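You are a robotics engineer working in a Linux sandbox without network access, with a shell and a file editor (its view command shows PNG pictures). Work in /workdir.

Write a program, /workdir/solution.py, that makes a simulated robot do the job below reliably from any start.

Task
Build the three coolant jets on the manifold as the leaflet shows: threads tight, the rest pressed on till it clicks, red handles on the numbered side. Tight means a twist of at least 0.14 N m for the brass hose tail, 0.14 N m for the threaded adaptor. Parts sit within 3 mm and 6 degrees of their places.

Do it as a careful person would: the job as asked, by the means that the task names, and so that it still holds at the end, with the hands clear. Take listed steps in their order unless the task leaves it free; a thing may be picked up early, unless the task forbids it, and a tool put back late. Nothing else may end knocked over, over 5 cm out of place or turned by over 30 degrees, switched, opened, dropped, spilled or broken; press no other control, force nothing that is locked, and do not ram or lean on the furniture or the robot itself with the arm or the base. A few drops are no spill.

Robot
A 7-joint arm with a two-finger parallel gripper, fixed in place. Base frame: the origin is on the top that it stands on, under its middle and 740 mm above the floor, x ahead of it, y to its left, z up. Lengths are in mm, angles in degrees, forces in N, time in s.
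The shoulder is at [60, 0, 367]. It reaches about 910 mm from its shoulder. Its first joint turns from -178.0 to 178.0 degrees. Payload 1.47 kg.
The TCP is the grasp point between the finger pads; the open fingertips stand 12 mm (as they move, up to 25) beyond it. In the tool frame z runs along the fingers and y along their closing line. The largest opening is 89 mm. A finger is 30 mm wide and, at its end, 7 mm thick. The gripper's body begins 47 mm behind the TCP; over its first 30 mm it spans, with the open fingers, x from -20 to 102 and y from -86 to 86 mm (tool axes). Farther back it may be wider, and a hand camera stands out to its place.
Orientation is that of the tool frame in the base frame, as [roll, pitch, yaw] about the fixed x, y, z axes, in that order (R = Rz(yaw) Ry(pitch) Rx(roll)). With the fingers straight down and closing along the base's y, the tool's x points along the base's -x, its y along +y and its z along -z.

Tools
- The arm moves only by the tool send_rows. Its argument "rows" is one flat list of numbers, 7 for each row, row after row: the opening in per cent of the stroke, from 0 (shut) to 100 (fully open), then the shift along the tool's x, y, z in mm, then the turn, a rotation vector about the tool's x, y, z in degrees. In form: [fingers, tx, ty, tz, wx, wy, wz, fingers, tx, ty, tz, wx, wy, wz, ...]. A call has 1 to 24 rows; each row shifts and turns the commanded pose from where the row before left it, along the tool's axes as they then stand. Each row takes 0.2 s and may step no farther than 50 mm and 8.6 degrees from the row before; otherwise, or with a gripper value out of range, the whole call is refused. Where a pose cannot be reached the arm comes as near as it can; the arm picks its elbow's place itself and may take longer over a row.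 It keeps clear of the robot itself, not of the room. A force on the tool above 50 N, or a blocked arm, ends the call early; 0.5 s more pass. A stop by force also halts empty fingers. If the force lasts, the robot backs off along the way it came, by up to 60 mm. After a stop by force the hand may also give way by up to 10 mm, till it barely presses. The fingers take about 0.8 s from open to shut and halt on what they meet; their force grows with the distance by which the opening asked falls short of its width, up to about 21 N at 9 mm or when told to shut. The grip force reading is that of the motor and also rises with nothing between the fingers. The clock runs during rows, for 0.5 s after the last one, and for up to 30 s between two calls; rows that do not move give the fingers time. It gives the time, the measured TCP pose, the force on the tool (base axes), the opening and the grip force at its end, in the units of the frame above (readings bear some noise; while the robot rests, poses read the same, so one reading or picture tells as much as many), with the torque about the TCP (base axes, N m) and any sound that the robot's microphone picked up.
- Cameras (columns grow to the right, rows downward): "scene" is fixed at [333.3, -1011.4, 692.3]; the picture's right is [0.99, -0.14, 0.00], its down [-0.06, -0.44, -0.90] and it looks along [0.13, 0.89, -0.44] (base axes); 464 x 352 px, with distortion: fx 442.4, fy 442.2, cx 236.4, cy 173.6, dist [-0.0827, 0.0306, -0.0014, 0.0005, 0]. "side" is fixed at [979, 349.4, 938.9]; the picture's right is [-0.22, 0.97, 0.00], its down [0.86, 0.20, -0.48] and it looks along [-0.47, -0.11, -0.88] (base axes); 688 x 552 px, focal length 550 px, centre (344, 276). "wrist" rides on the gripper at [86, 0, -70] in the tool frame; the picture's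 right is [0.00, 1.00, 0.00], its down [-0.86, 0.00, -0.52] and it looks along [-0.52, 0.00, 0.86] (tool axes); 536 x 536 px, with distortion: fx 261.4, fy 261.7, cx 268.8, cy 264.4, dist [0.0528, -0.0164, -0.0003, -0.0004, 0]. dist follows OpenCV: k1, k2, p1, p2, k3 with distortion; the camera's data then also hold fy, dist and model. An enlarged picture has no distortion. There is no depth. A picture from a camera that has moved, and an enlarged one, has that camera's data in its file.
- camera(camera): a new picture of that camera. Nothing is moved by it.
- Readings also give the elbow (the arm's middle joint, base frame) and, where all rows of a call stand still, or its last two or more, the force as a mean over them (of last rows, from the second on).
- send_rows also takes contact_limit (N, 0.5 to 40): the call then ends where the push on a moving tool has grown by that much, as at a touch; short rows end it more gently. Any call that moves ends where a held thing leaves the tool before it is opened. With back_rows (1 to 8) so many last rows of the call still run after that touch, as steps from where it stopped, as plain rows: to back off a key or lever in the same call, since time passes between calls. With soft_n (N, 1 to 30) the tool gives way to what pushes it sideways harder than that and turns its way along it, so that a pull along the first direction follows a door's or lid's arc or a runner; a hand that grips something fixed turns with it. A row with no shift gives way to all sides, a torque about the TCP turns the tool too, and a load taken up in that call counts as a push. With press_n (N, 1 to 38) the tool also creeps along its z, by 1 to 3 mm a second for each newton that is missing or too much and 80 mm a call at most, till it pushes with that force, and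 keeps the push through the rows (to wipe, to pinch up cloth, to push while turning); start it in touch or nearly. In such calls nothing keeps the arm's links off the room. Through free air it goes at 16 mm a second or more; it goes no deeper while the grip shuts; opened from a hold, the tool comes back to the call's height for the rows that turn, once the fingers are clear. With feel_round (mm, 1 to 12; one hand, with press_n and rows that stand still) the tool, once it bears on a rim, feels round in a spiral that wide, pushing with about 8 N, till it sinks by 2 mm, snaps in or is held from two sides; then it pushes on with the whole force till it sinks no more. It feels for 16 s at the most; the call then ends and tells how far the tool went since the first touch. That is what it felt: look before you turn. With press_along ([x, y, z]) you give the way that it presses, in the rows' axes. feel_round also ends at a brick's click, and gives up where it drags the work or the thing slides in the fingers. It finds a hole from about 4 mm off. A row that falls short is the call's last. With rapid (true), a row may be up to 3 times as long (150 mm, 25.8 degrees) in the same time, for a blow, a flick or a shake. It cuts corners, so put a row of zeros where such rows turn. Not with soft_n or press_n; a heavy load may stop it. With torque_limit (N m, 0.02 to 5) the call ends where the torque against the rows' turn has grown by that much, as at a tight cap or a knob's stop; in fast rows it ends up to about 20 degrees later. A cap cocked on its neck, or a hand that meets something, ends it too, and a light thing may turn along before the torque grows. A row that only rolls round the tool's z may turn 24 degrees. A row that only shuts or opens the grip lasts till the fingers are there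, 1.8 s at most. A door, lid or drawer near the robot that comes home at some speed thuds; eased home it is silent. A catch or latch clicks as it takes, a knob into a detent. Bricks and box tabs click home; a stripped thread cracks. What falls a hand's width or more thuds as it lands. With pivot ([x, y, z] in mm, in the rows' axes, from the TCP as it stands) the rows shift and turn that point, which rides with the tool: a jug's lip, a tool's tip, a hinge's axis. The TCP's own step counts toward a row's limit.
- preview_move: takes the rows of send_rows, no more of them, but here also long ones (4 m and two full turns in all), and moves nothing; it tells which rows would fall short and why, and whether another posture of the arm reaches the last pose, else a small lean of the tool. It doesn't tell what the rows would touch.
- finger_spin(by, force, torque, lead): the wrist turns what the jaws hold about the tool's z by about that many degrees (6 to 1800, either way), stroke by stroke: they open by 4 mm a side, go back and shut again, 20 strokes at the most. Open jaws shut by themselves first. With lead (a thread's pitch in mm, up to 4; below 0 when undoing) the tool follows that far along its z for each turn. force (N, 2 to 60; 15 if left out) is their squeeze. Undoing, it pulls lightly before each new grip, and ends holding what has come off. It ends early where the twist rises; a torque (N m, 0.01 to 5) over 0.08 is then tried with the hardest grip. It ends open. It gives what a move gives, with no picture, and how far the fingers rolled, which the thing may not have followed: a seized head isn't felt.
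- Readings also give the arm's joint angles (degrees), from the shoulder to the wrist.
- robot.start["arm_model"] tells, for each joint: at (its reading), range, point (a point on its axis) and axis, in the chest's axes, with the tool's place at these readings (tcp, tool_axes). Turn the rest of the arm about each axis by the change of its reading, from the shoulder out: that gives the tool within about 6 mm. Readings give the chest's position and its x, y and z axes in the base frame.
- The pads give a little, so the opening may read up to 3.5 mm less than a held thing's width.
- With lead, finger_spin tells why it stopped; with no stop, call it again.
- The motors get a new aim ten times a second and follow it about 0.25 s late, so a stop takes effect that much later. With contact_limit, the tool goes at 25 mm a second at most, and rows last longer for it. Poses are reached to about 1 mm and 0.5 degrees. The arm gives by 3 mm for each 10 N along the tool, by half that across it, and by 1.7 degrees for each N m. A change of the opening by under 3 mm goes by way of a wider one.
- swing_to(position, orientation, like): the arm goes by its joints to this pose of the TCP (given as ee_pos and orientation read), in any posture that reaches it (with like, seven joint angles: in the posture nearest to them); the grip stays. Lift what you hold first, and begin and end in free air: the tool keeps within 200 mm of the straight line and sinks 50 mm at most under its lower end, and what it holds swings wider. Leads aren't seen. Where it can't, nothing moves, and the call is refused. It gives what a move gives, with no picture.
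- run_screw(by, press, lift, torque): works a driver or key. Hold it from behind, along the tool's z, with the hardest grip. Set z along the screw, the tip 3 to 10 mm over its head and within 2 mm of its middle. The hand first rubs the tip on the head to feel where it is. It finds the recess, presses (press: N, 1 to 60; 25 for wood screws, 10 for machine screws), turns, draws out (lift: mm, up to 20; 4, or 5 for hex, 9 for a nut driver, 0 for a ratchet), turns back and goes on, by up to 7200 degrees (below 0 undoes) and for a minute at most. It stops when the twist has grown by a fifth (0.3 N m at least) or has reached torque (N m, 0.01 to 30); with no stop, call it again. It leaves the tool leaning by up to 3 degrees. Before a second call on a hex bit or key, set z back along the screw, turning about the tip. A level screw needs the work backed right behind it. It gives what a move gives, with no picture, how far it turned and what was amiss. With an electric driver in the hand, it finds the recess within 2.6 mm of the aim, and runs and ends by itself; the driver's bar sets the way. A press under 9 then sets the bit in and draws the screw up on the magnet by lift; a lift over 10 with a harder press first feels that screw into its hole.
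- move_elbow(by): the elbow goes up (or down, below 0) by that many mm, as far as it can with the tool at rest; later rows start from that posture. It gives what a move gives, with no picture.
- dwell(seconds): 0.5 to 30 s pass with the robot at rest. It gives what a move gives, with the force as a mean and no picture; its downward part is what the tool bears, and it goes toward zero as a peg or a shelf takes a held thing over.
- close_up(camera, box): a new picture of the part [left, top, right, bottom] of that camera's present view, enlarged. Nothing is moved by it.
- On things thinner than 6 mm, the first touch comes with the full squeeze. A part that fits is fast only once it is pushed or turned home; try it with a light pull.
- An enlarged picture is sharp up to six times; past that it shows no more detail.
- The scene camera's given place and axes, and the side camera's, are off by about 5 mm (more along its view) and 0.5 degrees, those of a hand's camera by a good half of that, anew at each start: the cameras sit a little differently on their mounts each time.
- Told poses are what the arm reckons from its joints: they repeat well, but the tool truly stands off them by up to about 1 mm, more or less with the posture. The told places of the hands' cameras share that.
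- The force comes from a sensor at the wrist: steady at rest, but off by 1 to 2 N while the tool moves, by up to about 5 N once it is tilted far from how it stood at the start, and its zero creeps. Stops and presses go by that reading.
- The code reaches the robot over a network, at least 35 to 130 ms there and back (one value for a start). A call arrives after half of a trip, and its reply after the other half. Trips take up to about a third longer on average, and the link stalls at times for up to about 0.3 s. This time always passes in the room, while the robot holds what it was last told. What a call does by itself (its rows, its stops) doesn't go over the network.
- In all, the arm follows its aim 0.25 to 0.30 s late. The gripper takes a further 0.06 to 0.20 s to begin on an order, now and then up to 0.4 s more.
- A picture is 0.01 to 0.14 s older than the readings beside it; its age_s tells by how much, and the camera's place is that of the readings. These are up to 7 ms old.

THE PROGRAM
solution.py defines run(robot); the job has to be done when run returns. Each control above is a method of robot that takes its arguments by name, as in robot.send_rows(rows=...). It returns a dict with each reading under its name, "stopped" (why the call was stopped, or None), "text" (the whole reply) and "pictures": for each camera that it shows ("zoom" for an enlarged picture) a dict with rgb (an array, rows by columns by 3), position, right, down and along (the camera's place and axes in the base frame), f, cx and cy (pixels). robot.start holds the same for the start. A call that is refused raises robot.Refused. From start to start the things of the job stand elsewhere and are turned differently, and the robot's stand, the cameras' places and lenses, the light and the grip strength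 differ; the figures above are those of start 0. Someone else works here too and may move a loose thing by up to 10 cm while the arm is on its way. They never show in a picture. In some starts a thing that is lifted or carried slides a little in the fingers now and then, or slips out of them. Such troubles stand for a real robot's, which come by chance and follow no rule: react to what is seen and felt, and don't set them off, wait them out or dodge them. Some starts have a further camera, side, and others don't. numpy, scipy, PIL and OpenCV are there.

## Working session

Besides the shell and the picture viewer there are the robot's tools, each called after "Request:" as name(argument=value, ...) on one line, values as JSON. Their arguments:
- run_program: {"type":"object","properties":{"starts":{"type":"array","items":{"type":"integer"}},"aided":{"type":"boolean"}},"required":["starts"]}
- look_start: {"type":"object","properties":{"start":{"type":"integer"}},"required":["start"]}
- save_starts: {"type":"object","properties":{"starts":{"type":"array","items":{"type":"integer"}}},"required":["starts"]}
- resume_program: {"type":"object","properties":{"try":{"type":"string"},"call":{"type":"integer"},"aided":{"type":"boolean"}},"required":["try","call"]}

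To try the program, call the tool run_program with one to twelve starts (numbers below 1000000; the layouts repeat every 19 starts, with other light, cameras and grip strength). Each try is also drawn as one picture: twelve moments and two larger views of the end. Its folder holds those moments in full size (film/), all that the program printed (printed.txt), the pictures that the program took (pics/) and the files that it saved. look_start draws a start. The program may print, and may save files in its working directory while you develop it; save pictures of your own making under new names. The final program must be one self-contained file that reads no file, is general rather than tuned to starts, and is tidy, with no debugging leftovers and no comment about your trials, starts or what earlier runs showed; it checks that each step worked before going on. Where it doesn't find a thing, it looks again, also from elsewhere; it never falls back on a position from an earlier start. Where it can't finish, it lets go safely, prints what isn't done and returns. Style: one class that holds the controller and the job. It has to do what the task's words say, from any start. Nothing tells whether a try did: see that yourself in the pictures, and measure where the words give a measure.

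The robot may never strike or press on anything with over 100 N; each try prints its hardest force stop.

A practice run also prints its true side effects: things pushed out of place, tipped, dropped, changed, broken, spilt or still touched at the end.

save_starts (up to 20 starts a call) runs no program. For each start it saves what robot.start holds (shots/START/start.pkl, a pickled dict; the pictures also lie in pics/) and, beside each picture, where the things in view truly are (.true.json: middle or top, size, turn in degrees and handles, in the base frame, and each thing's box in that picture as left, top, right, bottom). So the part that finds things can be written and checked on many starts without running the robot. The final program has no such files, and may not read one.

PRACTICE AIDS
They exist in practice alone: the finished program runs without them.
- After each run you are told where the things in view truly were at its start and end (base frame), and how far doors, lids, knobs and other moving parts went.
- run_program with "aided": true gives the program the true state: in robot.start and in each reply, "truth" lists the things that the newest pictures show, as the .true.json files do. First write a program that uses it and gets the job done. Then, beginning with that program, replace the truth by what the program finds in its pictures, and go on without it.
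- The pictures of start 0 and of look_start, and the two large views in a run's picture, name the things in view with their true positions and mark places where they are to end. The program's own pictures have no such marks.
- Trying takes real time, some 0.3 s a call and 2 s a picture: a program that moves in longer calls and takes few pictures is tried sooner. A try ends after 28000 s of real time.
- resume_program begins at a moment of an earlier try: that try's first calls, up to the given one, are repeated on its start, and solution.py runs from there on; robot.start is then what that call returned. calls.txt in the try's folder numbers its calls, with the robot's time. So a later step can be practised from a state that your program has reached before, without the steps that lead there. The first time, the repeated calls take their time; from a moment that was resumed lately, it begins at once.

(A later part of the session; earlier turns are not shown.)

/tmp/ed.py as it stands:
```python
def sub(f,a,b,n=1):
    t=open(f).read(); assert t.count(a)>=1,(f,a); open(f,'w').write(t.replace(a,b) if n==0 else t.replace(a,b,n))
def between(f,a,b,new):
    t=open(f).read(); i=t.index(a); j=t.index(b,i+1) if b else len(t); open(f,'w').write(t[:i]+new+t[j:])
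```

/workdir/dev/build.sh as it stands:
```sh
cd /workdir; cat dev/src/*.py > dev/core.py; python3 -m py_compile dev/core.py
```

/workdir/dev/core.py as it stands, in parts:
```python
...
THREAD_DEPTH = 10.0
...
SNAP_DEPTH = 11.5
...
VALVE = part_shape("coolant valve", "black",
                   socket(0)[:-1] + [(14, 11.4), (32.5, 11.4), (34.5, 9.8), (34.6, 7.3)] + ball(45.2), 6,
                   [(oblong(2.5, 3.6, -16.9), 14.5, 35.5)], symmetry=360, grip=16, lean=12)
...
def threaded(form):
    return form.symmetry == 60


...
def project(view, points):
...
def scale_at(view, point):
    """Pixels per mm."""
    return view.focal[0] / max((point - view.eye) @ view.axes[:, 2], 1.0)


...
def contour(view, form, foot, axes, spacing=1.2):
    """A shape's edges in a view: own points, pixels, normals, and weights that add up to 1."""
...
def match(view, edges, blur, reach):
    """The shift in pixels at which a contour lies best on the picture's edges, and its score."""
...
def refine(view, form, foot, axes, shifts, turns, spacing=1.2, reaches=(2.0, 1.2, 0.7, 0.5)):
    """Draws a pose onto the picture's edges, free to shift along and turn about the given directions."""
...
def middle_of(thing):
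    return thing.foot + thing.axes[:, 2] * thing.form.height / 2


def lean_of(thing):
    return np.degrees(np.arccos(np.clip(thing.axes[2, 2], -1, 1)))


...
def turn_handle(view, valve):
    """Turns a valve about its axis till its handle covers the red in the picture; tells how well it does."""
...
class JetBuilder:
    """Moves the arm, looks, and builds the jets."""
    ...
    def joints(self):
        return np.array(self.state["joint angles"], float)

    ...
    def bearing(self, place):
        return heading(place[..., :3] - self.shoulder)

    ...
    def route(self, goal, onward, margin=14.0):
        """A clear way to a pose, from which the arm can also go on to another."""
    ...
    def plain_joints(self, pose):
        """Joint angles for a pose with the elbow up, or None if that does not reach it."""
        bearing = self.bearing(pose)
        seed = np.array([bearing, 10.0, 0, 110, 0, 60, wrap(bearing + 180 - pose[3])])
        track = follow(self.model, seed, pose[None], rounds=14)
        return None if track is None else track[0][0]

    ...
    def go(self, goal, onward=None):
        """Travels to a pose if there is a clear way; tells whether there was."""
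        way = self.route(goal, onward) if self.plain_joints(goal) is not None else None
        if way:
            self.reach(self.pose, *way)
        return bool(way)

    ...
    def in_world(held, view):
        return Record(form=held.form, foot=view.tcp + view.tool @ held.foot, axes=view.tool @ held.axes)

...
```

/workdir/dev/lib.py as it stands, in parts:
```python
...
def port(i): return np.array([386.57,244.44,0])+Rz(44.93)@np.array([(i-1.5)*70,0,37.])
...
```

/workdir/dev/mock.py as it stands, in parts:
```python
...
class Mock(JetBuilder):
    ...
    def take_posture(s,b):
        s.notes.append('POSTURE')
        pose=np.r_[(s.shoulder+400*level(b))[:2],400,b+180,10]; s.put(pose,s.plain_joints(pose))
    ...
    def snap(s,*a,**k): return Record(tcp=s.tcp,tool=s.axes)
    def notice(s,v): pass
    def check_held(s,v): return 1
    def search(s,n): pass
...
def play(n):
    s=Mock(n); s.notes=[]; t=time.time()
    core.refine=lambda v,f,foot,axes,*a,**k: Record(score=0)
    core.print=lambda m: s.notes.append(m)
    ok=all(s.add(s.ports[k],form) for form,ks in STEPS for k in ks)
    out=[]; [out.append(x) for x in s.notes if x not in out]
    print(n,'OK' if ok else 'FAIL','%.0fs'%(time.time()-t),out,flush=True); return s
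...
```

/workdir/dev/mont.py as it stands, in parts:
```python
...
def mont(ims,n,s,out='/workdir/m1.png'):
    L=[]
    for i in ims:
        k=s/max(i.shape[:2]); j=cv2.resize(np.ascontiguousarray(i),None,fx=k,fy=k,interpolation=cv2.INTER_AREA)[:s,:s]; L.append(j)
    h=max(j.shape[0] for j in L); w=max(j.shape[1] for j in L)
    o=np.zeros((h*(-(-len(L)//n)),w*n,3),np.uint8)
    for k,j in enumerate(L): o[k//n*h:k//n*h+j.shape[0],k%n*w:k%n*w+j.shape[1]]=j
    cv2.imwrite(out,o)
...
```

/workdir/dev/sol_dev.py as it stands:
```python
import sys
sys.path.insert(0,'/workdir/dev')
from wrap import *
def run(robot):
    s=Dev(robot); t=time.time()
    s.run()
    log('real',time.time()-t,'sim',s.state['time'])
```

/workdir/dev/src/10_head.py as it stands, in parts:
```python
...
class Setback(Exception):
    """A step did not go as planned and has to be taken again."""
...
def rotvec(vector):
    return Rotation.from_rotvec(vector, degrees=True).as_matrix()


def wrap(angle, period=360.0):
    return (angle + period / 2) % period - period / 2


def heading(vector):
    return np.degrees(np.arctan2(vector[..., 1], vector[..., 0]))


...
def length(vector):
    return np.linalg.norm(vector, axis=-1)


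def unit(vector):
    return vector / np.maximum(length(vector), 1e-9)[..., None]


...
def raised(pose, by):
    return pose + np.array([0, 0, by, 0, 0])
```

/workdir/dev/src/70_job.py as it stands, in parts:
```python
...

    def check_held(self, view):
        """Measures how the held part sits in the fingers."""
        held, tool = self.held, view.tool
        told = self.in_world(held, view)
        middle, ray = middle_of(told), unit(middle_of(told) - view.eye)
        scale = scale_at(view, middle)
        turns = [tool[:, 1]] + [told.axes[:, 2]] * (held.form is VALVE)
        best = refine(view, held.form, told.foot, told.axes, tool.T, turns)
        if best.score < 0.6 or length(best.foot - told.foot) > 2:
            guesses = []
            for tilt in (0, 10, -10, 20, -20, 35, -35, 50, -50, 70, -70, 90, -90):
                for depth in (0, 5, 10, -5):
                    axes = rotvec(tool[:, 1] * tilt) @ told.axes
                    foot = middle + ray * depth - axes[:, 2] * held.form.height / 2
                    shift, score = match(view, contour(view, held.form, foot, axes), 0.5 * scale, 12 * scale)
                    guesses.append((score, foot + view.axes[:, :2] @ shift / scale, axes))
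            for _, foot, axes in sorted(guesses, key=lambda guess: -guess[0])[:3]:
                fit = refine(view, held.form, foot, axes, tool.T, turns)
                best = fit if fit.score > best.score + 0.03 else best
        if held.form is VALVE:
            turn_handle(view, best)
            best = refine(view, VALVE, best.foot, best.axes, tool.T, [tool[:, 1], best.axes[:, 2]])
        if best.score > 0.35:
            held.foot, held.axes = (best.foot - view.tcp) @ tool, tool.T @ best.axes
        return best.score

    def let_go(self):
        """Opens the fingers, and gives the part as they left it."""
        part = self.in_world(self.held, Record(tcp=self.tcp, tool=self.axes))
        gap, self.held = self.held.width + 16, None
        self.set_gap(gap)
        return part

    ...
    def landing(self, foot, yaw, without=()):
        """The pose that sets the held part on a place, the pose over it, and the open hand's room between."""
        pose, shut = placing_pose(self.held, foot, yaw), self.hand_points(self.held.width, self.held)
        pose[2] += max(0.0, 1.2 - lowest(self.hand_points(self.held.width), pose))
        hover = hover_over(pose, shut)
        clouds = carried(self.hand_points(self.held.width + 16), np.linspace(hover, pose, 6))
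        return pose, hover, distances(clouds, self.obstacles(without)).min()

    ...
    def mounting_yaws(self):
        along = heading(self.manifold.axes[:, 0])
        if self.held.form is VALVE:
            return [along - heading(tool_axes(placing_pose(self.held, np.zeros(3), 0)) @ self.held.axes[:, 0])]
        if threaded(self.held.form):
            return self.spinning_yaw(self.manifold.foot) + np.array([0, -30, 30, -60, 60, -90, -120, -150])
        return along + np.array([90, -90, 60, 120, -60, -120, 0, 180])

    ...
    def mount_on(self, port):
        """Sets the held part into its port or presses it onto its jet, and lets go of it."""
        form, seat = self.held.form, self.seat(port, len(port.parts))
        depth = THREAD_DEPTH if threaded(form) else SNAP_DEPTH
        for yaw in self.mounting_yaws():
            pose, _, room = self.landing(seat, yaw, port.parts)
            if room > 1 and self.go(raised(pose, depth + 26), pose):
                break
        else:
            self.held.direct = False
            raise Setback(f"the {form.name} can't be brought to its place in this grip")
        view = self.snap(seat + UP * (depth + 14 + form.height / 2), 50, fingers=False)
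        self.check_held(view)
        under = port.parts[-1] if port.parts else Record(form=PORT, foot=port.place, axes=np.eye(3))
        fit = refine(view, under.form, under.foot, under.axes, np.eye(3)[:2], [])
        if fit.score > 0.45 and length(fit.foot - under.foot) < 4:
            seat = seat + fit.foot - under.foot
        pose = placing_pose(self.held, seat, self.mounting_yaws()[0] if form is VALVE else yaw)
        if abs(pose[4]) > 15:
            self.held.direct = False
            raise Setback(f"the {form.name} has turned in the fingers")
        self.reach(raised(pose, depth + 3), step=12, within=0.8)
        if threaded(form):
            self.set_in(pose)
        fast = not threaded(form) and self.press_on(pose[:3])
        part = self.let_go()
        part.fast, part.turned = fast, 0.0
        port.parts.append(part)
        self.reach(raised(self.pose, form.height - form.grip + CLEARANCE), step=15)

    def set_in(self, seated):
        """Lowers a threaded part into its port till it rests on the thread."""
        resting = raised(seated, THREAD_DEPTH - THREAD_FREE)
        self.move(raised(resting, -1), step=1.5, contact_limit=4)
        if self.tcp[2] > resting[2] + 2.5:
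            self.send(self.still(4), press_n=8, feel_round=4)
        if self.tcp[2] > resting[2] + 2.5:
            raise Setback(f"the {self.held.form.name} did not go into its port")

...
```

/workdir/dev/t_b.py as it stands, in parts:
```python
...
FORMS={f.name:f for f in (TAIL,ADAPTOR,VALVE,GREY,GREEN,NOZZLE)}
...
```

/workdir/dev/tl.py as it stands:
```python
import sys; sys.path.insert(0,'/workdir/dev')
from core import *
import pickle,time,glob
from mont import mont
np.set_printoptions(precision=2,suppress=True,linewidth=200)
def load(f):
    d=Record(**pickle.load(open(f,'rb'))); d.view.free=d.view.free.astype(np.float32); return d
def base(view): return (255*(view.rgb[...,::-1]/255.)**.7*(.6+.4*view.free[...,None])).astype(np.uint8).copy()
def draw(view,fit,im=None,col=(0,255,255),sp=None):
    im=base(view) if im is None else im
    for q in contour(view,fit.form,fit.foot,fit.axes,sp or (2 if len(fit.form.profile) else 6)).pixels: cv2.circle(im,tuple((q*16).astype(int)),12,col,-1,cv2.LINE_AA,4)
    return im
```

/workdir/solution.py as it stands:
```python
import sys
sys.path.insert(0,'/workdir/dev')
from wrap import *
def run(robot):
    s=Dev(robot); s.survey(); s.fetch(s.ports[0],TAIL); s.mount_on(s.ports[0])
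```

```bash
cd /workdir; cut -c1-200 runs/028_start96/log.txt
```

```text
    swing_to [ -5.   4. -17. 119.   2.  57. 157.] -> [ 23. -21.  -1. 139.  -0.  52.   0.] [7.0, -23.1, 659.0] t 6.4
man [455.8 174.    0. ] 45.03 [-3.94, 0.86, 0.03, -0.04, 0.08, 0.38] strip 0.95 leaflet 0.8
search v7..13 loose 16 lacking []
 pick v14 #54 [336.3 -34.3   0. ] 0.84 err [-0.7  0.7  0.3] yaw 7/7.0 tilt 0.0/0 | pose [157.2   0. ] gt 0 direct gap 24.3 foot [-0.  -0.  37.2]
 held v15 0.63 moved [-1.2  0.2  0.7] J [42, 8, -23, 156, 10, 17, -73] err [-0.2 -0.9 -1. ] yaw 113/113.0 tilt 1.3/1
   #59 send_r [381.8, 98.9, 67.2] [-0.3, -0.8, 1.2] 24.3 ['TOUCH']
```

```bash
cd /workdir/dev; cat > t_x.py <<'E'
from t_b import *
import re
def cases(runs,only=None):
  for run in runs:
    for l in open(f'/workdir/runs/{run}/log.txt'):
        m=re.match(r' held v(\d+) ([\d.]+) moved \[(.*?)\]',l)
        if not m: continue
        d=load('/workdir/runs/%s/v%03d.pkl'%(run,int(m[1]))); d.held.form=FORMS[d.held.form]
        if only and d.held.form not in only: continue
        yield run[-2:],int(m[1]),d
def truth_of(d):
    told=JetBuilder.in_world(d.held,d.view)
    t=min((t for t in d.truth if t['name']==told.form.name),key=lambda t:length(t['centre']-middle_of(told)))
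    return told,t
def err(f,t): return middle_of(f)-(f.axes[:,1]*3.5 if f.form is VALVE else 0)-t['centre']
RUNS=['016_start38','016_start49','016_start50','016_start51','020_start60','021_start65','028_start96']
if __name__=='__main__':
  ims=[]
  for run,n,d in cases(RUNS):
    if not threaded(d.held.form): continue
    v=d.view; told,t=truth_of(d); tool=v.tool; form=told.form
    middle,ray=middle_of(told),unit(middle_of(told)-v.eye); scale=scale_at(v,middle)
    first=refine(v,form,told.foot,told.axes,tool.T,[tool[:,1]]); G=[]
    for tilt in (0,10,-10,20,-20,35,-35,50,-50,70,-70,90,-90):
        for depth in (0,5,10,-5):
            axes=rotvec(tool[:,1]*tilt)@told.axes; foot=middle+ray*depth-axes[:,2]*form.height/2
            sh,sc=match(v,contour(v,form,foot,axes),.5*scale,12*scale); G.append((sc,foot+v.axes[:,:2]@sh/scale,axes))
    F=[refine(v,form,f,a,tool.T,[tool[:,1]]) for _,f,a in sorted(G,key=lambda g:-g[0])[:4]]
    print(run,n,form.name[-4:],'%.2f e%.1f'%(first.score,length(err(first,t))),'|',' '.join('%.2f e%.1f'%(f.score,length(err(f,t))) for f in F))
    if run=='96' or (run,n) in(('50',15),):
        for f in (first,max(F,key=lambda f:length(err(f,t))) ,F[0]):
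            im=draw(v,f,sp=1); p=project(v,middle).astype(int); h=int(32*scale); ims.append(cv2.resize(im[max(0,p[1]-h):p[1]+h,max(0,p[0]-h):p[0]+h],(480,480)))
  mont(ims,3,480)
E
sed -i 's/if only and d.held.form not in only: continue/if only and not any(d.held.form is f for f in only): continue/' t_x.py; python3 t_x.py
```

```text
38 14 tail 0.68 e0.7 | 0.69 e0.7 0.64 e2.2 0.62 e6.4 0.45 e4.6
38 18 ptor 0.67 e0.4 | 0.67 e0.4 0.67 e0.4 0.67 e0.4 0.58 e5.1
38 22 ptor 0.20 e4.9 | 0.72 e1.0 0.74 e1.0 0.72 e1.0 0.71 e1.3
38 24 ptor 0.66 e0.9 | 0.66 e0.9 0.66 e0.9 0.66 e0.9 0.46 e7.5
49 15 tail 0.62 e0.9 | 0.61 e0.9 0.61 e1.2 0.59 e6.5 0.45 e3.9
49 19 ptor 0.65 e0.7 | 0.65 e0.7 0.65 e0.7 0.63 e1.2 0.42 e8.1
49 23 ptor 0.63 e0.7 | 0.63 e0.7 0.63 e0.6 0.33 e9.8 0.57 e1.1
49 27 ptor 0.74 e0.7 | 0.74 e0.7 0.74 e0.7 0.52 e7.6 0.51 e10.9
49 29 ptor 0.65 e0.7 | 0.65 e0.7 0.65 e0.7 0.65 e0.8 0.34 e9.4
50 15 tail 0.68 e1.3 | 0.59 e1.3 0.60 e2.1 0.62 e0.9 0.67 e1.4
50 17 tail 0.66 e1.1 | 0.67 e1.1 0.67 e1.1 0.62 e6.1 0.43 e5.0
50 25 ptor 0.65 e0.7 | 0.65 e0.7 0.65 e0.7 0.53 e3.6 0.58 e1.4
50 27 ptor 0.66 e1.3 | 0.66 e1.3 0.66 e1.3 0.66 e1.3 0.55 e5.0
50 31 ptor 0.68 e0.8 | 0.68 e0.9 0.68 e0.9 0.68 e0.8 0.70 e0.5
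50 35 ptor 0.69 e1.5 | 0.69 e1.5 0.69 e1.5 0.69 e1.5 0.58 e4.4
51 11 tail 0.70 e0.8 | 0.71 e0.5 0.70 e0.8 0.65 e5.1 0.51 e16.6
51 15 ptor 0.68 e1.0 | 0.68 e1.0 0.68 e1.1 0.50 e7.1 0.55 e4.5
51 22 ptor 0.68 e0.3 | 0.67 e0.4 0.68 e0.3 0.52 e6.7 0.68 e0.3
51 26 ptor 0.67 e0.8 | 0.67 e0.8 0.67 e0.8 0.51 e6.4 0.59 e5.3
60 19 tail 0.65 e1.8 | 0.65 e1.8 0.61 e6.7 0.66 e6.8 0.68 e0.5
60 25 ptor 0.76 e2.1 | 0.76 e2.6 0.76 e2.2 0.76 e2.1 0.77 e2.2
60 28 ptor 0.71 e2.7 | 0.71 e2.7 0.71 e2.7 0.71 e2.7 0.64 e3.3
60 30 ptor 0.68 e1.2 | 0.68 e1.2 0.68 e1.2 0.68 e1.2 0.59 e4.4
60 34 ptor 0.66 e0.8 | 0.66 e0.8 0.66 e0.8 0.66 e0.8 0.57 e5.3
60 38 ptor 0.69 e0.9 | 0.69 e0.9 0.69 e0.9 0.69 e0.9 0.59 e5.2
65 14 tail 0.82 e1.9 | 0.82 e1.8 0.82 e1.9 0.69 e5.2 0.76 e4.9
65 16 tail 0.56 e5.7 | 0.63 e1.8 0.57 e8.8 0.55 e10.6 0.63 e1.8
65 19 tail 0.69 e0.7 | 0.74 e2.5 0.69 e0.7 0.66 e5.5 0.43 e3.4
65 23 ptor 0.69 e0.9 | 0.69 e0.9 0.69 e0.8 0.69 e0.9 0.66 e0.6
65 27 ptor 0.72 e0.6 | 0.72 e0.6 0.72 e0.6 0.72 e0.6 0.59 e4.2
65 31 ptor 0.71 e0.8 | 0.71 e0.8 0.71 e0.8 0.71 e0.8 0.61 e4.4
96 15 tail 0.59 e2.0 | 0.56 e6.5 0.63 e1.3 0.62 e7.1 0.57 e6.6
```

View /workdir/m1.png

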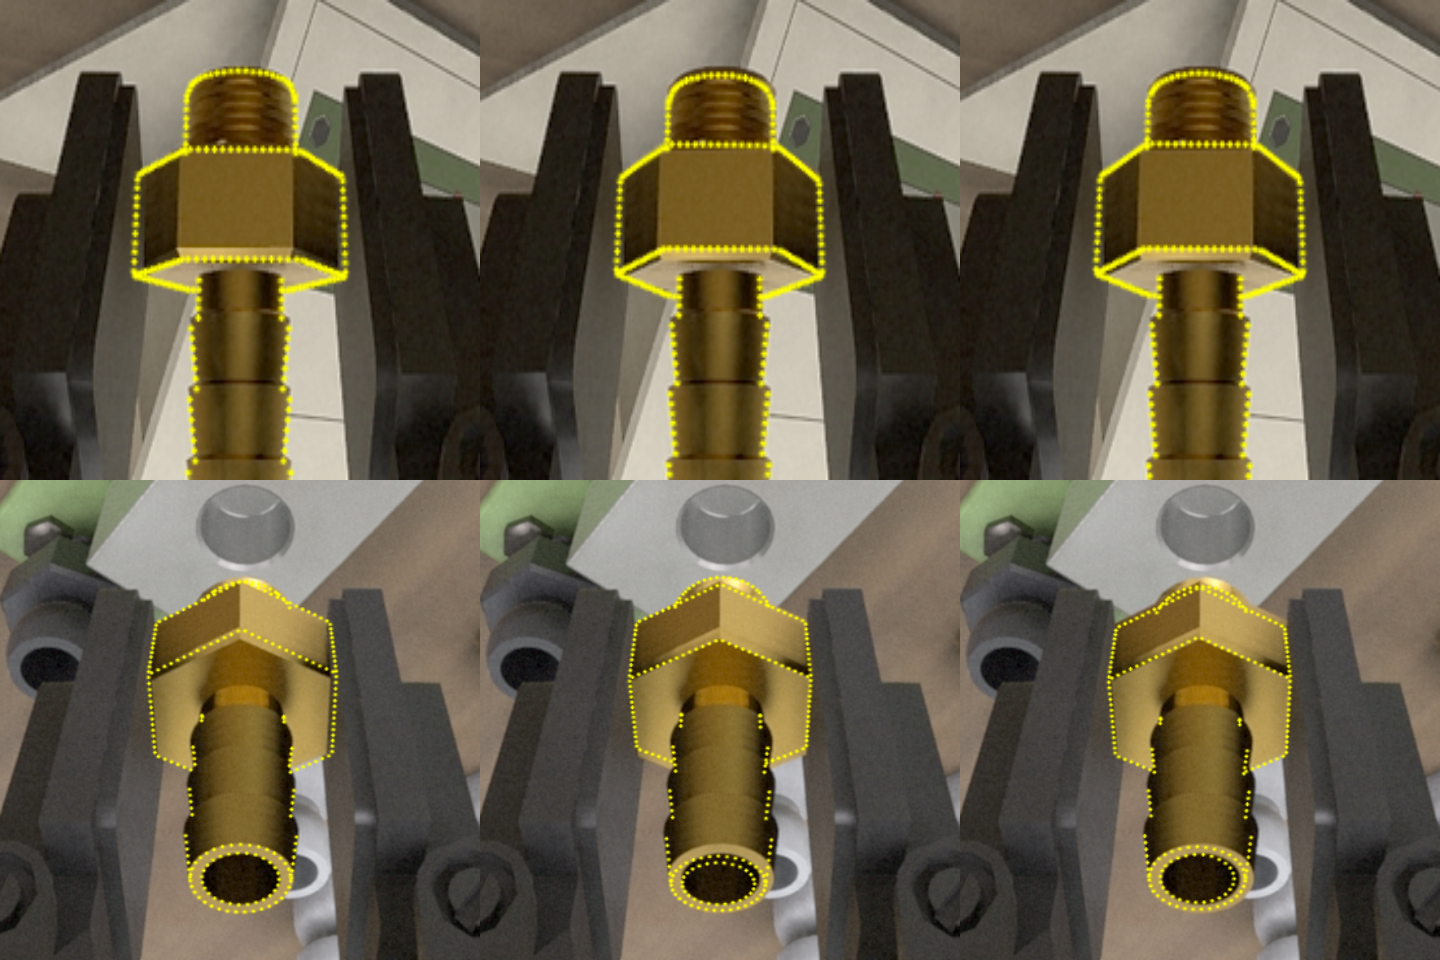

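```bash
cd /workdir/dev; cat > t_y.py <<'E'
from t_x import *
R=[]
for run,n,d in cases(RUNS):
    v=d.view; told,t=truth_of(d); tool=v.tool; form=told.form
    turns=[tool[:,1]]+[told.axes[:,2]]*(form is VALVE)
    A=refine(v,form,told.foot,told.axes,np.eye(3)[:2],turns)
    B=refine(v,form,told.foot,told.axes,tool.T,turns)
    C=refine(v,form,A.foot,A.axes,tool.T,turns,reaches=(.7,.5,.5))
    row=[]
    for f in (told,A,B,C):
        e=err(f,t); row+=[length(e[:2]),e[2],abs(lean_of(f)-t['tilt']),getattr(f,'score',0)]
    R.append(row+[t['tilt'],threaded(form)])
    if max(row[4],row[8],row[12])>1.8 or abs(A.score-B.score)>.06: print(run,n,form.name[-6:],t['tilt'],np.round(row,2).reshape(4,4).tolist())
R=np.array(R)
for sel in (R[:,-1]==1,R[:,-1]==0):
    S=R[sel&(R[:,-2]<3)]; print(len(S)); print(np.sqrt((S[:,:16]**2).mean(0)).reshape(4,4))
E
python3 t_y.py
```

```text
38 22 daptor 1 [[1.09, 3.35, 0.78, 0.0], [1.16, 3.35, 0.33, 0.21], [2.21, 4.35, 0.08, 0.2], [1.17, 3.38, 0.02, 0.22]]
50 15 e tail 2 [[2.89, 1.69, 1.71, 0.0], [4.05, 1.69, 0.74, 0.6], [1.05, 0.81, 1.08, 0.68], [1.1, 0.82, 1.1, 0.68]]
50 54  valve 1 [[0.44, 1.45, 1.0, 0.0], [2.43, 1.63, 2.39, 0.65], [0.78, -0.33, 0.14, 0.65], [0.82, 0.57, 0.95, 0.66]]
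50 63  piece 0 [[0.23, -0.35, 0.2, 0.0], [0.46, -0.35, 0.24, 0.72], [0.91, 0.59, 0.53, 0.79], [0.91, 0.59, 0.53, 0.79]]
50 68  piece 1 [[0.34, -0.16, 0.5, 0.0], [0.57, -0.16, 0.36, 0.72], [0.93, 0.73, 0.56, 0.78], [0.93, 0.72, 0.56, 0.78]]
50 73  piece 0 [[0.07, -0.55, 0.32, 0.0], [0.38, -0.55, 0.37, 0.75], [0.75, 0.47, 0.59, 0.82], [0.75, 0.48, 0.59, 0.82]]
51 66  piece 0 [[0.59, -3.1, 0.14, 0.0], [2.32, -3.1, 1.99, 0.49], [2.0, -2.76, 2.28, 0.49], [2.01, -2.78, 2.27, 0.49]]
60 25 daptor 94 [[0.72, -0.21, 0.1, 0.0], [1.16, -0.21, 0.09, 0.75], [1.88, -1.03, 0.1, 0.76], [1.83, -0.97, 0.1, 0.76]]
60 28 daptor 1 [[0.94, 0.13, 0.74, 0.0], [2.98, 0.13, 0.74, 0.7], [2.71, 0.3, 0.09, 0.71], [2.7, 0.3, 0.06, 0.71]]
60 44  valve 0 [[1.66, -0.14, 0.45, 0.0], [1.97, -0.13, 0.56, 0.63], [1.21, 0.71, 0.48, 0.63], [1.21, 0.71, 0.49, 0.63]]
65 14 e tail 97 [[1.32, 0.98, 0.04, 0.0], [1.67, 0.98, 2.72, 0.66], [1.54, -1.03, 0.7, 0.82], [0.74, -0.44, 0.87, 0.79]]
65 16 e tail 4 [[0.45, -0.05, 3.82, 0.0], [0.64, -0.05, 2.66, 0.5], [2.49, -5.15, 2.73, 0.56], [0.86, -0.93, 3.34, 0.52]]
29
[[0.89 0.78 0.63 0.  ]
 [1.21 0.78 0.59 0.66]
 [1.01 1.   0.69 0.66]
 [0.86 0.83 0.67 0.67]]
68
[[0.75 0.55 0.42 0.  ]
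 [0.93 0.56 0.69 0.79]
 [0.84 0.7  0.68 0.81]
 [0.85 0.7  0.72 0.81]]
```

```bash
cd /workdir/dev; python3 - <<'E'
import sys; sys.path.insert(0,'/tmp')
from ed import *
J='src/70_job.py'
between(J,'    def check_held','    def let_go','''    def check_held(self, view):
        """Measures how the held part sits in the fingers; of fits that are nearly as good, the least moved one counts."""
        held, tool = self.held, view.tool
        told = self.in_world(held, view)
        middle, ray = middle_of(told), unit(middle_of(told) - view.eye)
        scale = scale_at(view, middle)
        turns = [tool[:, 1]] + [told.axes[:, 2]] * (held.form is VALVE)
        guesses = []
        for tilt in (0, 10, -10, 20, -20, 35, -35, 50, -50, 70, -70, 90, -90):
            for depth in (0, 5, 10, -5):
                axes = rotvec(tool[:, 1] * tilt) @ told.axes
                foot = middle + ray * depth - axes[:, 2] * held.form.height / 2
                shift, score = match(view, contour(view, held.form, foot, axes), 0.5 * scale, 12 * scale)
                guesses.append((score, foot + view.axes[:, :2] @ shift / scale, axes))
        fits = [refine(view, held.form, foot, axes, tool.T, turns)
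                for _, foot, axes in sorted(guesses, key=lambda guess: -guess[0])[:4]]
        unslid = refine(view, held.form, told.foot, told.axes, np.eye(3)[:2], turns)
        fits.append(refine(view, held.form, unslid.foot, unslid.axes, tool.T, turns, reaches=(0.7, 0.5, 0.5)))
        best = max(fits, key=lambda fit: fit.score - 0.015 * length(middle_of(fit) - middle)
                   - 0.12 * length(fit.axes[:, 2] - told.axes[:, 2]))
        if held.form is VALVE:
            turn_handle(view, best)
            best = refine(view, VALVE, best.foot, best.axes, tool.T, [tool[:, 1], best.axes[:, 2]], reaches=(1.2, 0.7, 0.5))
        if best.score > 0.35:
            held.foot, held.axes = (best.foot - view.tcp) @ tool, tool.T @ best.axes
        return best.score

''')
sub(J,'''            raise Setback(f"the {self.held.form.name} did not go into its port")''','''            self.held.direct = False
            raise Setback(f"the {self.held.form.name} did not go into its port")''')
E
sh build.sh; cat > t_y.py <<'E'
from t_x import *
R=[]
for run,n,d in cases(RUNS):
    v=d.view; told,t=truth_of(d); s=Record(held=d.held,in_world=JetBuilder.in_world); t0=time.process_time()
    sc=JetBuilder.check_held(s,v); f=JetBuilder.in_world(s.held,v); e=err(f,t)
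    row=[length(e[:2]),e[2],abs(lean_of(f)-t['tilt']),abs(wrap(heading(f.axes[:,0])-t['yaw']))*(f.form is VALVE),sc,time.process_time()-t0]; R.append(row)
    if row[0]>1.6 or abs(row[1])>1.6 or row[2]>1.6 or row[3]>2.5: print(run,n,f.form.name[-6:],t['tilt'],np.round(row,2))
print(np.sqrt((np.array(R)**2).mean(0)))
E
python3 t_y.py; cat > t_z.py <<'E'
from mock import *
import mock
class M(Mock):
    def mount_on(s,port):
        if s.held.form is VALVE:
            seat=s.seat(port,len(port.parts)); y=s.mounting_yaws()[0]; pose,_,room=s.landing(seat,y,port.parts)
            print('valve',s.pose,s.joints.round(),'->',pose,room,s.plain_joints(raised(pose,37)).round(),s.route(raised(pose,37),pose) is not None)
        super().mount_on(port)
mock.Mock=M; play(1)
E
python3 t_z.py
```

```text
49 39  valve 0 [1.61 0.54 0.95 0.19 0.6  1.53]
49 50  piece 0 [0.53 0.2  1.92 0.   0.64 1.19]
49 52  piece 0 [1.75 0.64 0.29 0.   0.75 1.15]
50 54  valve 1 [ 0.73 -0.31  0.13  3.74  0.65  1.3 ]
50 66  piece 0 [0.67 0.62 2.7  0.   0.64 1.3 ]
51 36  valve 0 [1.22 1.68 0.15 0.99 0.81 1.35]
51 40  valve 0 [0.69 0.13 0.14 6.1  0.79 1.29]
60 25 daptor 94 [ 1.94 -1.09  0.1   0.    0.77  0.88]
60 28 daptor 1 [2.71 0.3  0.06 0.   0.71 1.07]
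65 16 e tail 4 [1.53 0.96 3.51 0.   0.63 0.94]
65 19 e tail 0 [ 2.23 -1.1   0.61  0.    0.74  0.98]
65 70  piece 94 [ 0.57 -0.42  2.78  0.    0.81  0.66]
[0.88 0.62 0.76 0.77 0.78 1.09]
valve [374.5 260.  102.8 360.   -0. ] [   3.   19.   34.  141.  -25.   25. -122.] -> [430.8 150.   91.8 133.8   0. ] 29.896533545294748 [ 22.  10.  -0. 144.  -0.  27.  68.] True
valve [286.5 184.9 102.8 234.3   0. ] [ 10.  -0.  29. 165.   0.  15. -15.] -> [481.3 198.5  91.8 133.8   0. ] 16.15115738187738 [ 25.  19.  -0. 130.  -0.  31.  71.] True
valve [ 230.9 -181.    40.8  -34.    -0. ] [-47.  15.   3. 170.   9.  -5. 161.] -> [531.8 246.9  91.8 133.8   0. ] 16.151157381877372 [ 28.  28.  -0. 114.  -0.  38.  74.] False
valve [ 333.5 -102.5  102.8  159.5   -0. ] [ 14.  -0. -34. 165.  -0.  15.   0.] -> [531.8 246.9  91.8 133.8   0. ] 16.151157381877365 [ 28.  28.  -0. 114.  -0.  38.  74.] True
1 OK 4s ['POSTURE', 'adaptor r724 gt12 t12 0s', 't valve r202 gt-12 t-12 0s', 'Trying again, as the hand was stopped: IK.', "Trying again, as the coolant valve can't be brought to its place in this grip.", ' nozzle r731 gt12 t12 0s']
```

```bash
cd /workdir/dev; python3 - <<'E'
import sys; sys.path.insert(0,'/tmp')
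from ed import *
J='src/70_job.py'
sub(J,'''        fits.append(refine(view, held.form, unslid.foot, unslid.axes, tool.T, turns, reaches=(0.7, 0.5, 0.5)))
        best = max(fits, key=lambda fit: fit.score - 0.015 * length(middle_of(fit) - middle)
                   - 0.12 * length(fit.axes[:, 2] - told.axes[:, 2]))
''','''        unslid = refine(view, held.form, unslid.foot, unslid.axes, tool.T, turns, reaches=(0.7, 0.5, 0.5))
        best = max(fits + [unslid], key=lambda fit: fit.score + 0.04 * (fit is unslid)
                   - 0.015 * length(middle_of(fit) - middle) - 0.12 * length(fit.axes[:, 2] - told.axes[:, 2]))
''')
between(J,'    def mount_on','        view = self.snap(seat','''    def carry_over(self, port, seat, height):
        """Brings the held part so high over its seat, if need be from a fresh posture; gives the hand's yaw."""
        for afresh in (False, True):
            if afresh:
                self.take_posture(self.bearing(seat))
            for yaw in self.mounting_yaws():
                pose, _, room = self.landing(seat, yaw, port.parts)
                if room > 1 and self.go(raised(pose, height), pose):
                    return yaw
        self.held.direct = False
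        raise Setback(f"the {self.held.form.name} can't be brought to its place in this grip")

    def mount_on(self, port):
        """Sets the held part into its port or presses it onto its jet, and lets go of it."""
        form, seat = self.held.form, self.seat(port, len(port.parts))
        depth = THREAD_DEPTH if threaded(form) else SNAP_DEPTH
        yaw = self.carry_over(port, seat, depth + 26)
''')
E
sh build.sh; python3 t_y.py; grep -E "held v(50|66)" ../runs/016_start49/log.txt ../runs/016_start50/log.txt | cut -c1-200; timeout 100 python3 mock.py 1; cp sol_dev.py ../solution.py
```

```text
49 39  valve 0 [1.72 0.72 0.5  0.59 0.6  1.54]
49 50  piece 0 [0.53 0.2  1.92 0.   0.64 1.16]
49 52  piece 0 [1.75 0.64 0.29 0.   0.75 1.11]
50 54  valve 1 [ 0.78 -0.33  0.06  3.82  0.64  1.35]
50 66  piece 0 [0.67 0.62 2.7  0.   0.64 1.31]
51 36  valve 0 [1.22 1.68 0.15 0.99 0.81 1.33]
51 40  valve 0 [0.69 0.13 0.14 6.1  0.79 1.3 ]
60 25 daptor 94 [ 1.83 -0.97  0.1   0.    0.76  1.06]
60 28 daptor 1 [2.7  0.3  0.06 0.   0.71 1.13]
65 16 e tail 4 [1.53 0.96 3.51 0.   0.63 0.97]
65 19 e tail 0 [0.33 0.52 1.72 0.   0.71 1.11]
65 70  piece 94 [ 0.57 -0.42  2.78  0.    0.81  0.65]
[0.85 0.62 0.79 0.78 0.78 1.09]
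../runs/016_start49/log.txt: held v50 0.63 moved [-0.1 -0.3 -0.1] J [-25, 4, -22, 155, 3, 33, -2] err [ 0.4 -0.3  0.2] yaw -32/63.0 tilt 1.7/0
../runs/016_start50/log.txt: held v66 0.64 moved [ 1.  -0.4 -1.1] J [111, -25, -117, 144, -28, 54, 22] err [0.3 0.6 0.7] yaw 26/57.0 tilt 2.6/0
1 OK 3s ['POSTURE', 'adaptor r724 gt12 t12 0s', 't valve r202 gt-12 t-12 0s', 'Trying again, as the hand was stopped: IK.', ' nozzle r731 gt12 t12 0s']
```

Request:
run_program(starts=[97,99,100,101], aided=true)

```text
start 97: the program ran to its end; ended at 1079 s after 708 calls; force stops 0; side effects: none; picture: runs/029_start97/film.png
truly, at the start (base frame, mm): brass hose tail middle [193.0, -214.0, 23.0], turned 1.0 degrees; threaded adaptor middle [509.0, -119.0, 18.0], turned 103.0 degrees; threaded adaptor middle [508.0, -366.0, 18.0], turned -146.0 degrees; threaded adaptor middle [719.0, -147.0, 18.0], turned -22.0 degrees; coolant valve middle [174.0, -155.0, 25.0], turned 124.0 degrees; coolant valve middle [182.0, -312.0, 25.0], turned -164.0 degrees; coolant valve middle [277.0, -359.0, 25.0], turned 21.0 degrees; long grey hose piece middle [423.0, -249.0, 26.0], turned 138.0 degrees; long grey hose piece middle [372.0, -365.0, 26.0], turned 126.0 degrees; long grey hose piece middle [271.0, -213.0, 26.0], turned -4.0 degrees; short green hose piece middle [365.0, -114.0, 16.0], turned -37.0 degrees; short green hose piece middle [663.0, -162.0, 16.0], turned -24.0 degrees; short green hose piece middle [775.0, -55.0, 16.0], turned 65.0 degrees; yellow nozzle middle [686.0, -245.0, 19.0], turned 165.0 degrees; yellow nozzle middle [457.0, -113.0, 19.0], turned -60.0 degrees; yellow nozzle middle [596.0, -264.0, 19.0], turned 127.0 degrees
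truly, at the end (base frame, mm): brass hose tail middle [340.0, -200.0, 49.0], turned 69.0 degrees; threaded adaptor middle [410.0, -200.0, 44.0], turned -171.0 degrees; threaded adaptor middle [480.0, -200.0, 44.0], turned -51.0 degrees; threaded adaptor middle [550.0, -200.0, 44.0], turned 5.0 degrees; coolant valve middle [480.0, -205.0, 76.0], turned 0.0 degrees; coolant valve middle [550.0, -205.0, 76.0], turned -2.0 degrees; coolant valve middle [410.0, -204.0, 76.0], turned 0.0 degrees; long grey hose piece middle [550.0, -200.0, 116.0], turned 140.0 degrees; long grey hose piece middle [480.0, -200.0, 116.0], turned 82.0 degrees; long grey hose piece middle [410.0, -200.0, 116.0], turned -50.0 degrees; short green hose piece middle [410.0, -200.0, 147.0], turned -89.0 degrees; short green hose piece middle [480.0, -200.0, 147.0], turned -82.0 degrees; short green hose piece middle [550.0, -200.0, 147.0], turned -13.0 degrees; yellow nozzle middle [686.0, -245.0, 19.0], turned 165.0 degrees; yellow nozzle middle [457.0, -113.0, 19.0], turned -60.0 degrees; yellow nozzle middle [596.0, -264.0, 19.0], turned 127.0 degrees
Not done: the short green hose piece at port 3, and all that follows.

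start 99: the program ran to its end; ended at 1001 s after 629 calls; force stops 0; side effects: none; picture: runs/029_start99/film.png
truly, at the start (base frame, mm): brass hose tail middle [176.0, -183.0, 23.0], turned 167.0 degrees; threaded adaptor middle [231.0, -80.0, 18.0], turned 158.0 degrees; threaded adaptor middle [124.0, -163.0, 18.0], turned -4.0 degrees; threaded adaptor middle [433.0, -11.0, 18.0], turned -142.0 degrees; coolant valve middle [366.0, -33.0, 25.0], turned -111.0 degrees; coolant valve middle [-6.0, -182.0, 25.0], turned 90.0 degrees; coolant valve middle [185.0, -300.0, 25.0], turned 161.0 degrees; long grey hose piece middle [393.0, -344.0, 26.0], turned 179.0 degrees; long grey hose piece middle [246.0, -238.0, 26.0], turned -53.0 degrees; long grey hose piece middle [265.0, -7.0, 26.0], turned -4.0 degrees; short green hose piece middle [676.0, -7.0, 16.0], turned 118.0 degrees; short green hose piece middle [605.0, -175.0, 16.0], turned -32.0 degrees; short green hose piece middle [697.0, -189.0, 16.0], turned 24.0 degrees; yellow nozzle middle [431.0, -61.0, 19.0], turned 74.0 degrees; yellow nozzle middle [658.0, -65.0, 19.0], turned -175.0 degrees; yellow nozzle middle [561.0, -53.0, 19.0], turned 25.0 degrees
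truly, at the end (base frame, mm): brass hose tail middle [290.0, -150.0, 49.0], turned -105.0 degrees; threaded adaptor middle [430.0, -150.0, 44.0], turned -108.0 degrees; threaded adaptor middle [500.0, -150.0, 44.0], turned 73.0 degrees; threaded adaptor middle [360.0, -150.0, 44.0], turned -46.0 degrees; coolant valve middle [360.0, -154.0, 76.0], turned 1.0 degrees; coolant valve middle [500.0, -155.0, 76.0], turned -1.0 degrees; coolant valve middle [430.0, -154.0, 76.0], turned 1.0 degrees; long grey hose piece middle [430.0, -150.0, 116.0], turned 134.0 degrees; long grey hose piece middle [360.0, -150.0, 116.0], turned -83.0 degrees; long grey hose piece middle [500.0, -150.0, 116.0], turned -100.0 degrees; short green hose piece middle [676.0, -7.0, 16.0], turned 118.0 degrees; short green hose piece middle [605.0, -175.0, 16.0], turned -32.0 degrees; short green hose piece middle [697.0, -189.0, 16.0], turned 24.0 degrees; yellow nozzle middle [431.0, -61.0, 19.0], turned 74.0 degrees; yellow nozzle middle [658.0, -65.0, 19.0], turned -175.0 degrees; yellow nozzle middle [561.0, -53.0, 19.0], turned 25.0 degrees
Not done: the long grey hose piece at port 3, and all that follows.

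start 100: the program ran to its end; ended at 1073 s after 630 calls; force stops 0; side effects: none; picture: runs/029_start100/film.png
truly, at the start (base frame, mm): brass hose tail middle [209.0, -180.0, 23.0], turned -61.0 degrees; threaded adaptor middle [456.0, -126.0, 18.0], turned -99.0 degrees; threaded adaptor middle [764.0, -131.0, 18.0], turned -49.0 degrees; threaded adaptor middle [517.0, -120.0, 18.0], turned -158.0 degrees; coolant valve middle [120.0, -300.0, 25.0], turned 4.0 degrees; coolant valve middle [145.0, -183.0, 25.0], turned -72.0 degrees; coolant valve middle [281.0, -364.0, 25.0], turned -84.0 degrees; long grey hose piece middle [399.0, -369.0, 26.0], turned 138.0 degrees; long grey hose piece middle [218.0, -383.0, 26.0], turned 172.0 degrees; long grey hose piece middle [335.0, -108.0, 26.0], turned -152.0 degrees; short green hose piece middle [862.0, -149.0, 16.0], turned 73.0 degrees; short green hose piece middle [635.0, -239.0, 16.0], turned -8.0 degrees; short green hose piece middle [702.0, -354.0, 16.0], turned 18.0 degrees; yellow nozzle middle [732.0, -267.0, 19.0], turned -140.0 degrees; yellow nozzle middle [528.0, -372.0, 19.0], turned 160.0 degrees; yellow nozzle middle [585.0, -108.0, 19.0], turned -171.0 degrees
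truly, at the end (base frame, mm): brass hose tail middle [340.0, -200.0, 49.0], turned 11.0 degrees; threaded adaptor middle [410.0, -200.0, 44.0], turned -49.0 degrees; threaded adaptor middle [550.0, -200.0, 44.0], turned 11.0 degrees; threaded adaptor middle [480.0, -200.0, 44.0], turned -109.0 degrees; coolant valve middle [550.0, -205.0, 76.0], turned -1.0 degrees; coolant valve middle [480.0, -205.0, 76.0], turned 1.0 degrees; coolant valve middle [410.0, -204.0, 76.0], turned 1.0 degrees; long grey hose piece middle [480.0, -200.0, 116.0], turned 93.0 degrees; long grey hose piece middle [550.0, -200.0, 116.0], turned 157.0 degrees; long grey hose piece middle [410.0, -200.0, 116.0], turned 148.0 degrees; short green hose piece middle [550.0, -200.0, 147.0], turned 4.0 degrees; short green hose piece middle [410.0, -200.0, 147.0], turned -68.0 degrees; short green hose piece middle [480.0, -200.0, 147.0], turned -43.0 degrees; yellow nozzle middle [550.0, -200.0, 171.0], turned 161.0 degrees; yellow nozzle middle [480.0, -200.0, 171.0], turned 115.0 degrees; yellow nozzle middle [410.0, -200.0, 171.0], turned 114.0 degrees
The three jets are built.

start 101: the program ran to its end; ended at 1845 s after 520 calls; force stops 0; side effects: none; picture: runs/029_start101/film.png
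truly, at the start (base frame, mm): brass hose tail middle [381.0, -21.0, 23.0], turned 2.0 degrees; threaded adaptor middle [271.0, -12.0, 18.0], turned 109.0 degrees; threaded adaptor middle [466.0, -150.0, 18.0], turned 128.0 degrees; threaded adaptor middle [281.0, -195.0, 18.0], turned -168.0 degrees; coolant valve middle [508.0, -17.0, 25.0], turned -92.0 degrees; coolant valve middle [137.0, -143.0, 25.0], turned -118.0 degrees; coolant valve middle [215.0, -223.0, 25.0], turned 20.0 degrees; long grey hose piece middle [389.0, -274.0, 26.0], turned 149.0 degrees; long grey hose piece middle [119.0, -213.0, 26.0], turned -147.0 degrees; long grey hose piece middle [217.0, -144.0, 26.0], turned 51.0 degrees; short green hose piece middle [338.0, -256.0, 16.0], turned -101.0 degrees; short green hose piece middle [663.0, -78.0, 16.0], turned 52.0 degrees; short green hose piece middle [834.0, -251.0, 16.0], turned 70.0 degrees; yellow nozzle middle [701.0, -171.0, 19.0], turned 180.0 degrees; yellow nozzle middle [603.0, -259.0, 19.0], turned -174.0 degrees; yellow nozzle middle [834.0, -78.0, 19.0], turned 148.0 degrees
truly, at the end (base frame, mm): brass hose tail middle [392.0, 15.0, 15.0], turned -12.0 degrees; threaded adaptor middle [271.0, -12.0, 18.0], turned 109.0 degrees; threaded adaptor middle [466.0, -150.0, 18.0], turned 128.0 degrees; threaded adaptor middle [281.0, -195.0, 18.0], turned -168.0 degrees; coolant valve middle [508.0, -17.0, 25.0], turned -92.0 degrees; coolant valve middle [137.0, -143.0, 25.0], turned -118.0 degrees; coolant valve middle [215.0, -223.0, 25.0], turned 20.0 degrees; long grey hose piece middle [389.0, -274.0, 26.0], turned 149.0 degrees; long grey hose piece middle [119.0, -213.0, 26.0], turned -147.0 degrees; long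 grey hose piece middle [217.0, -144.0, 26.0], turned 51.0 degrees; short green hose piece middle [338.0, -256.0, 16.0], turned -101.0 degrees; short green hose piece middle [663.0, -78.0, 16.0], turned 52.0 degrees; short green hose piece middle [834.0, -251.0, 16.0], turned 70.0 degrees; yellow nozzle middle [701.0, -171.0, 19.0], turned 180.0 degrees; yellow nozzle middle [603.0, -259.0, 19.0], turned -174.0 degrees; yellow nozzle middle [834.0, -78.0, 19.0], turned 148.0 degrees
Not done: the brass hose tail at port IN, and all that follows.
```

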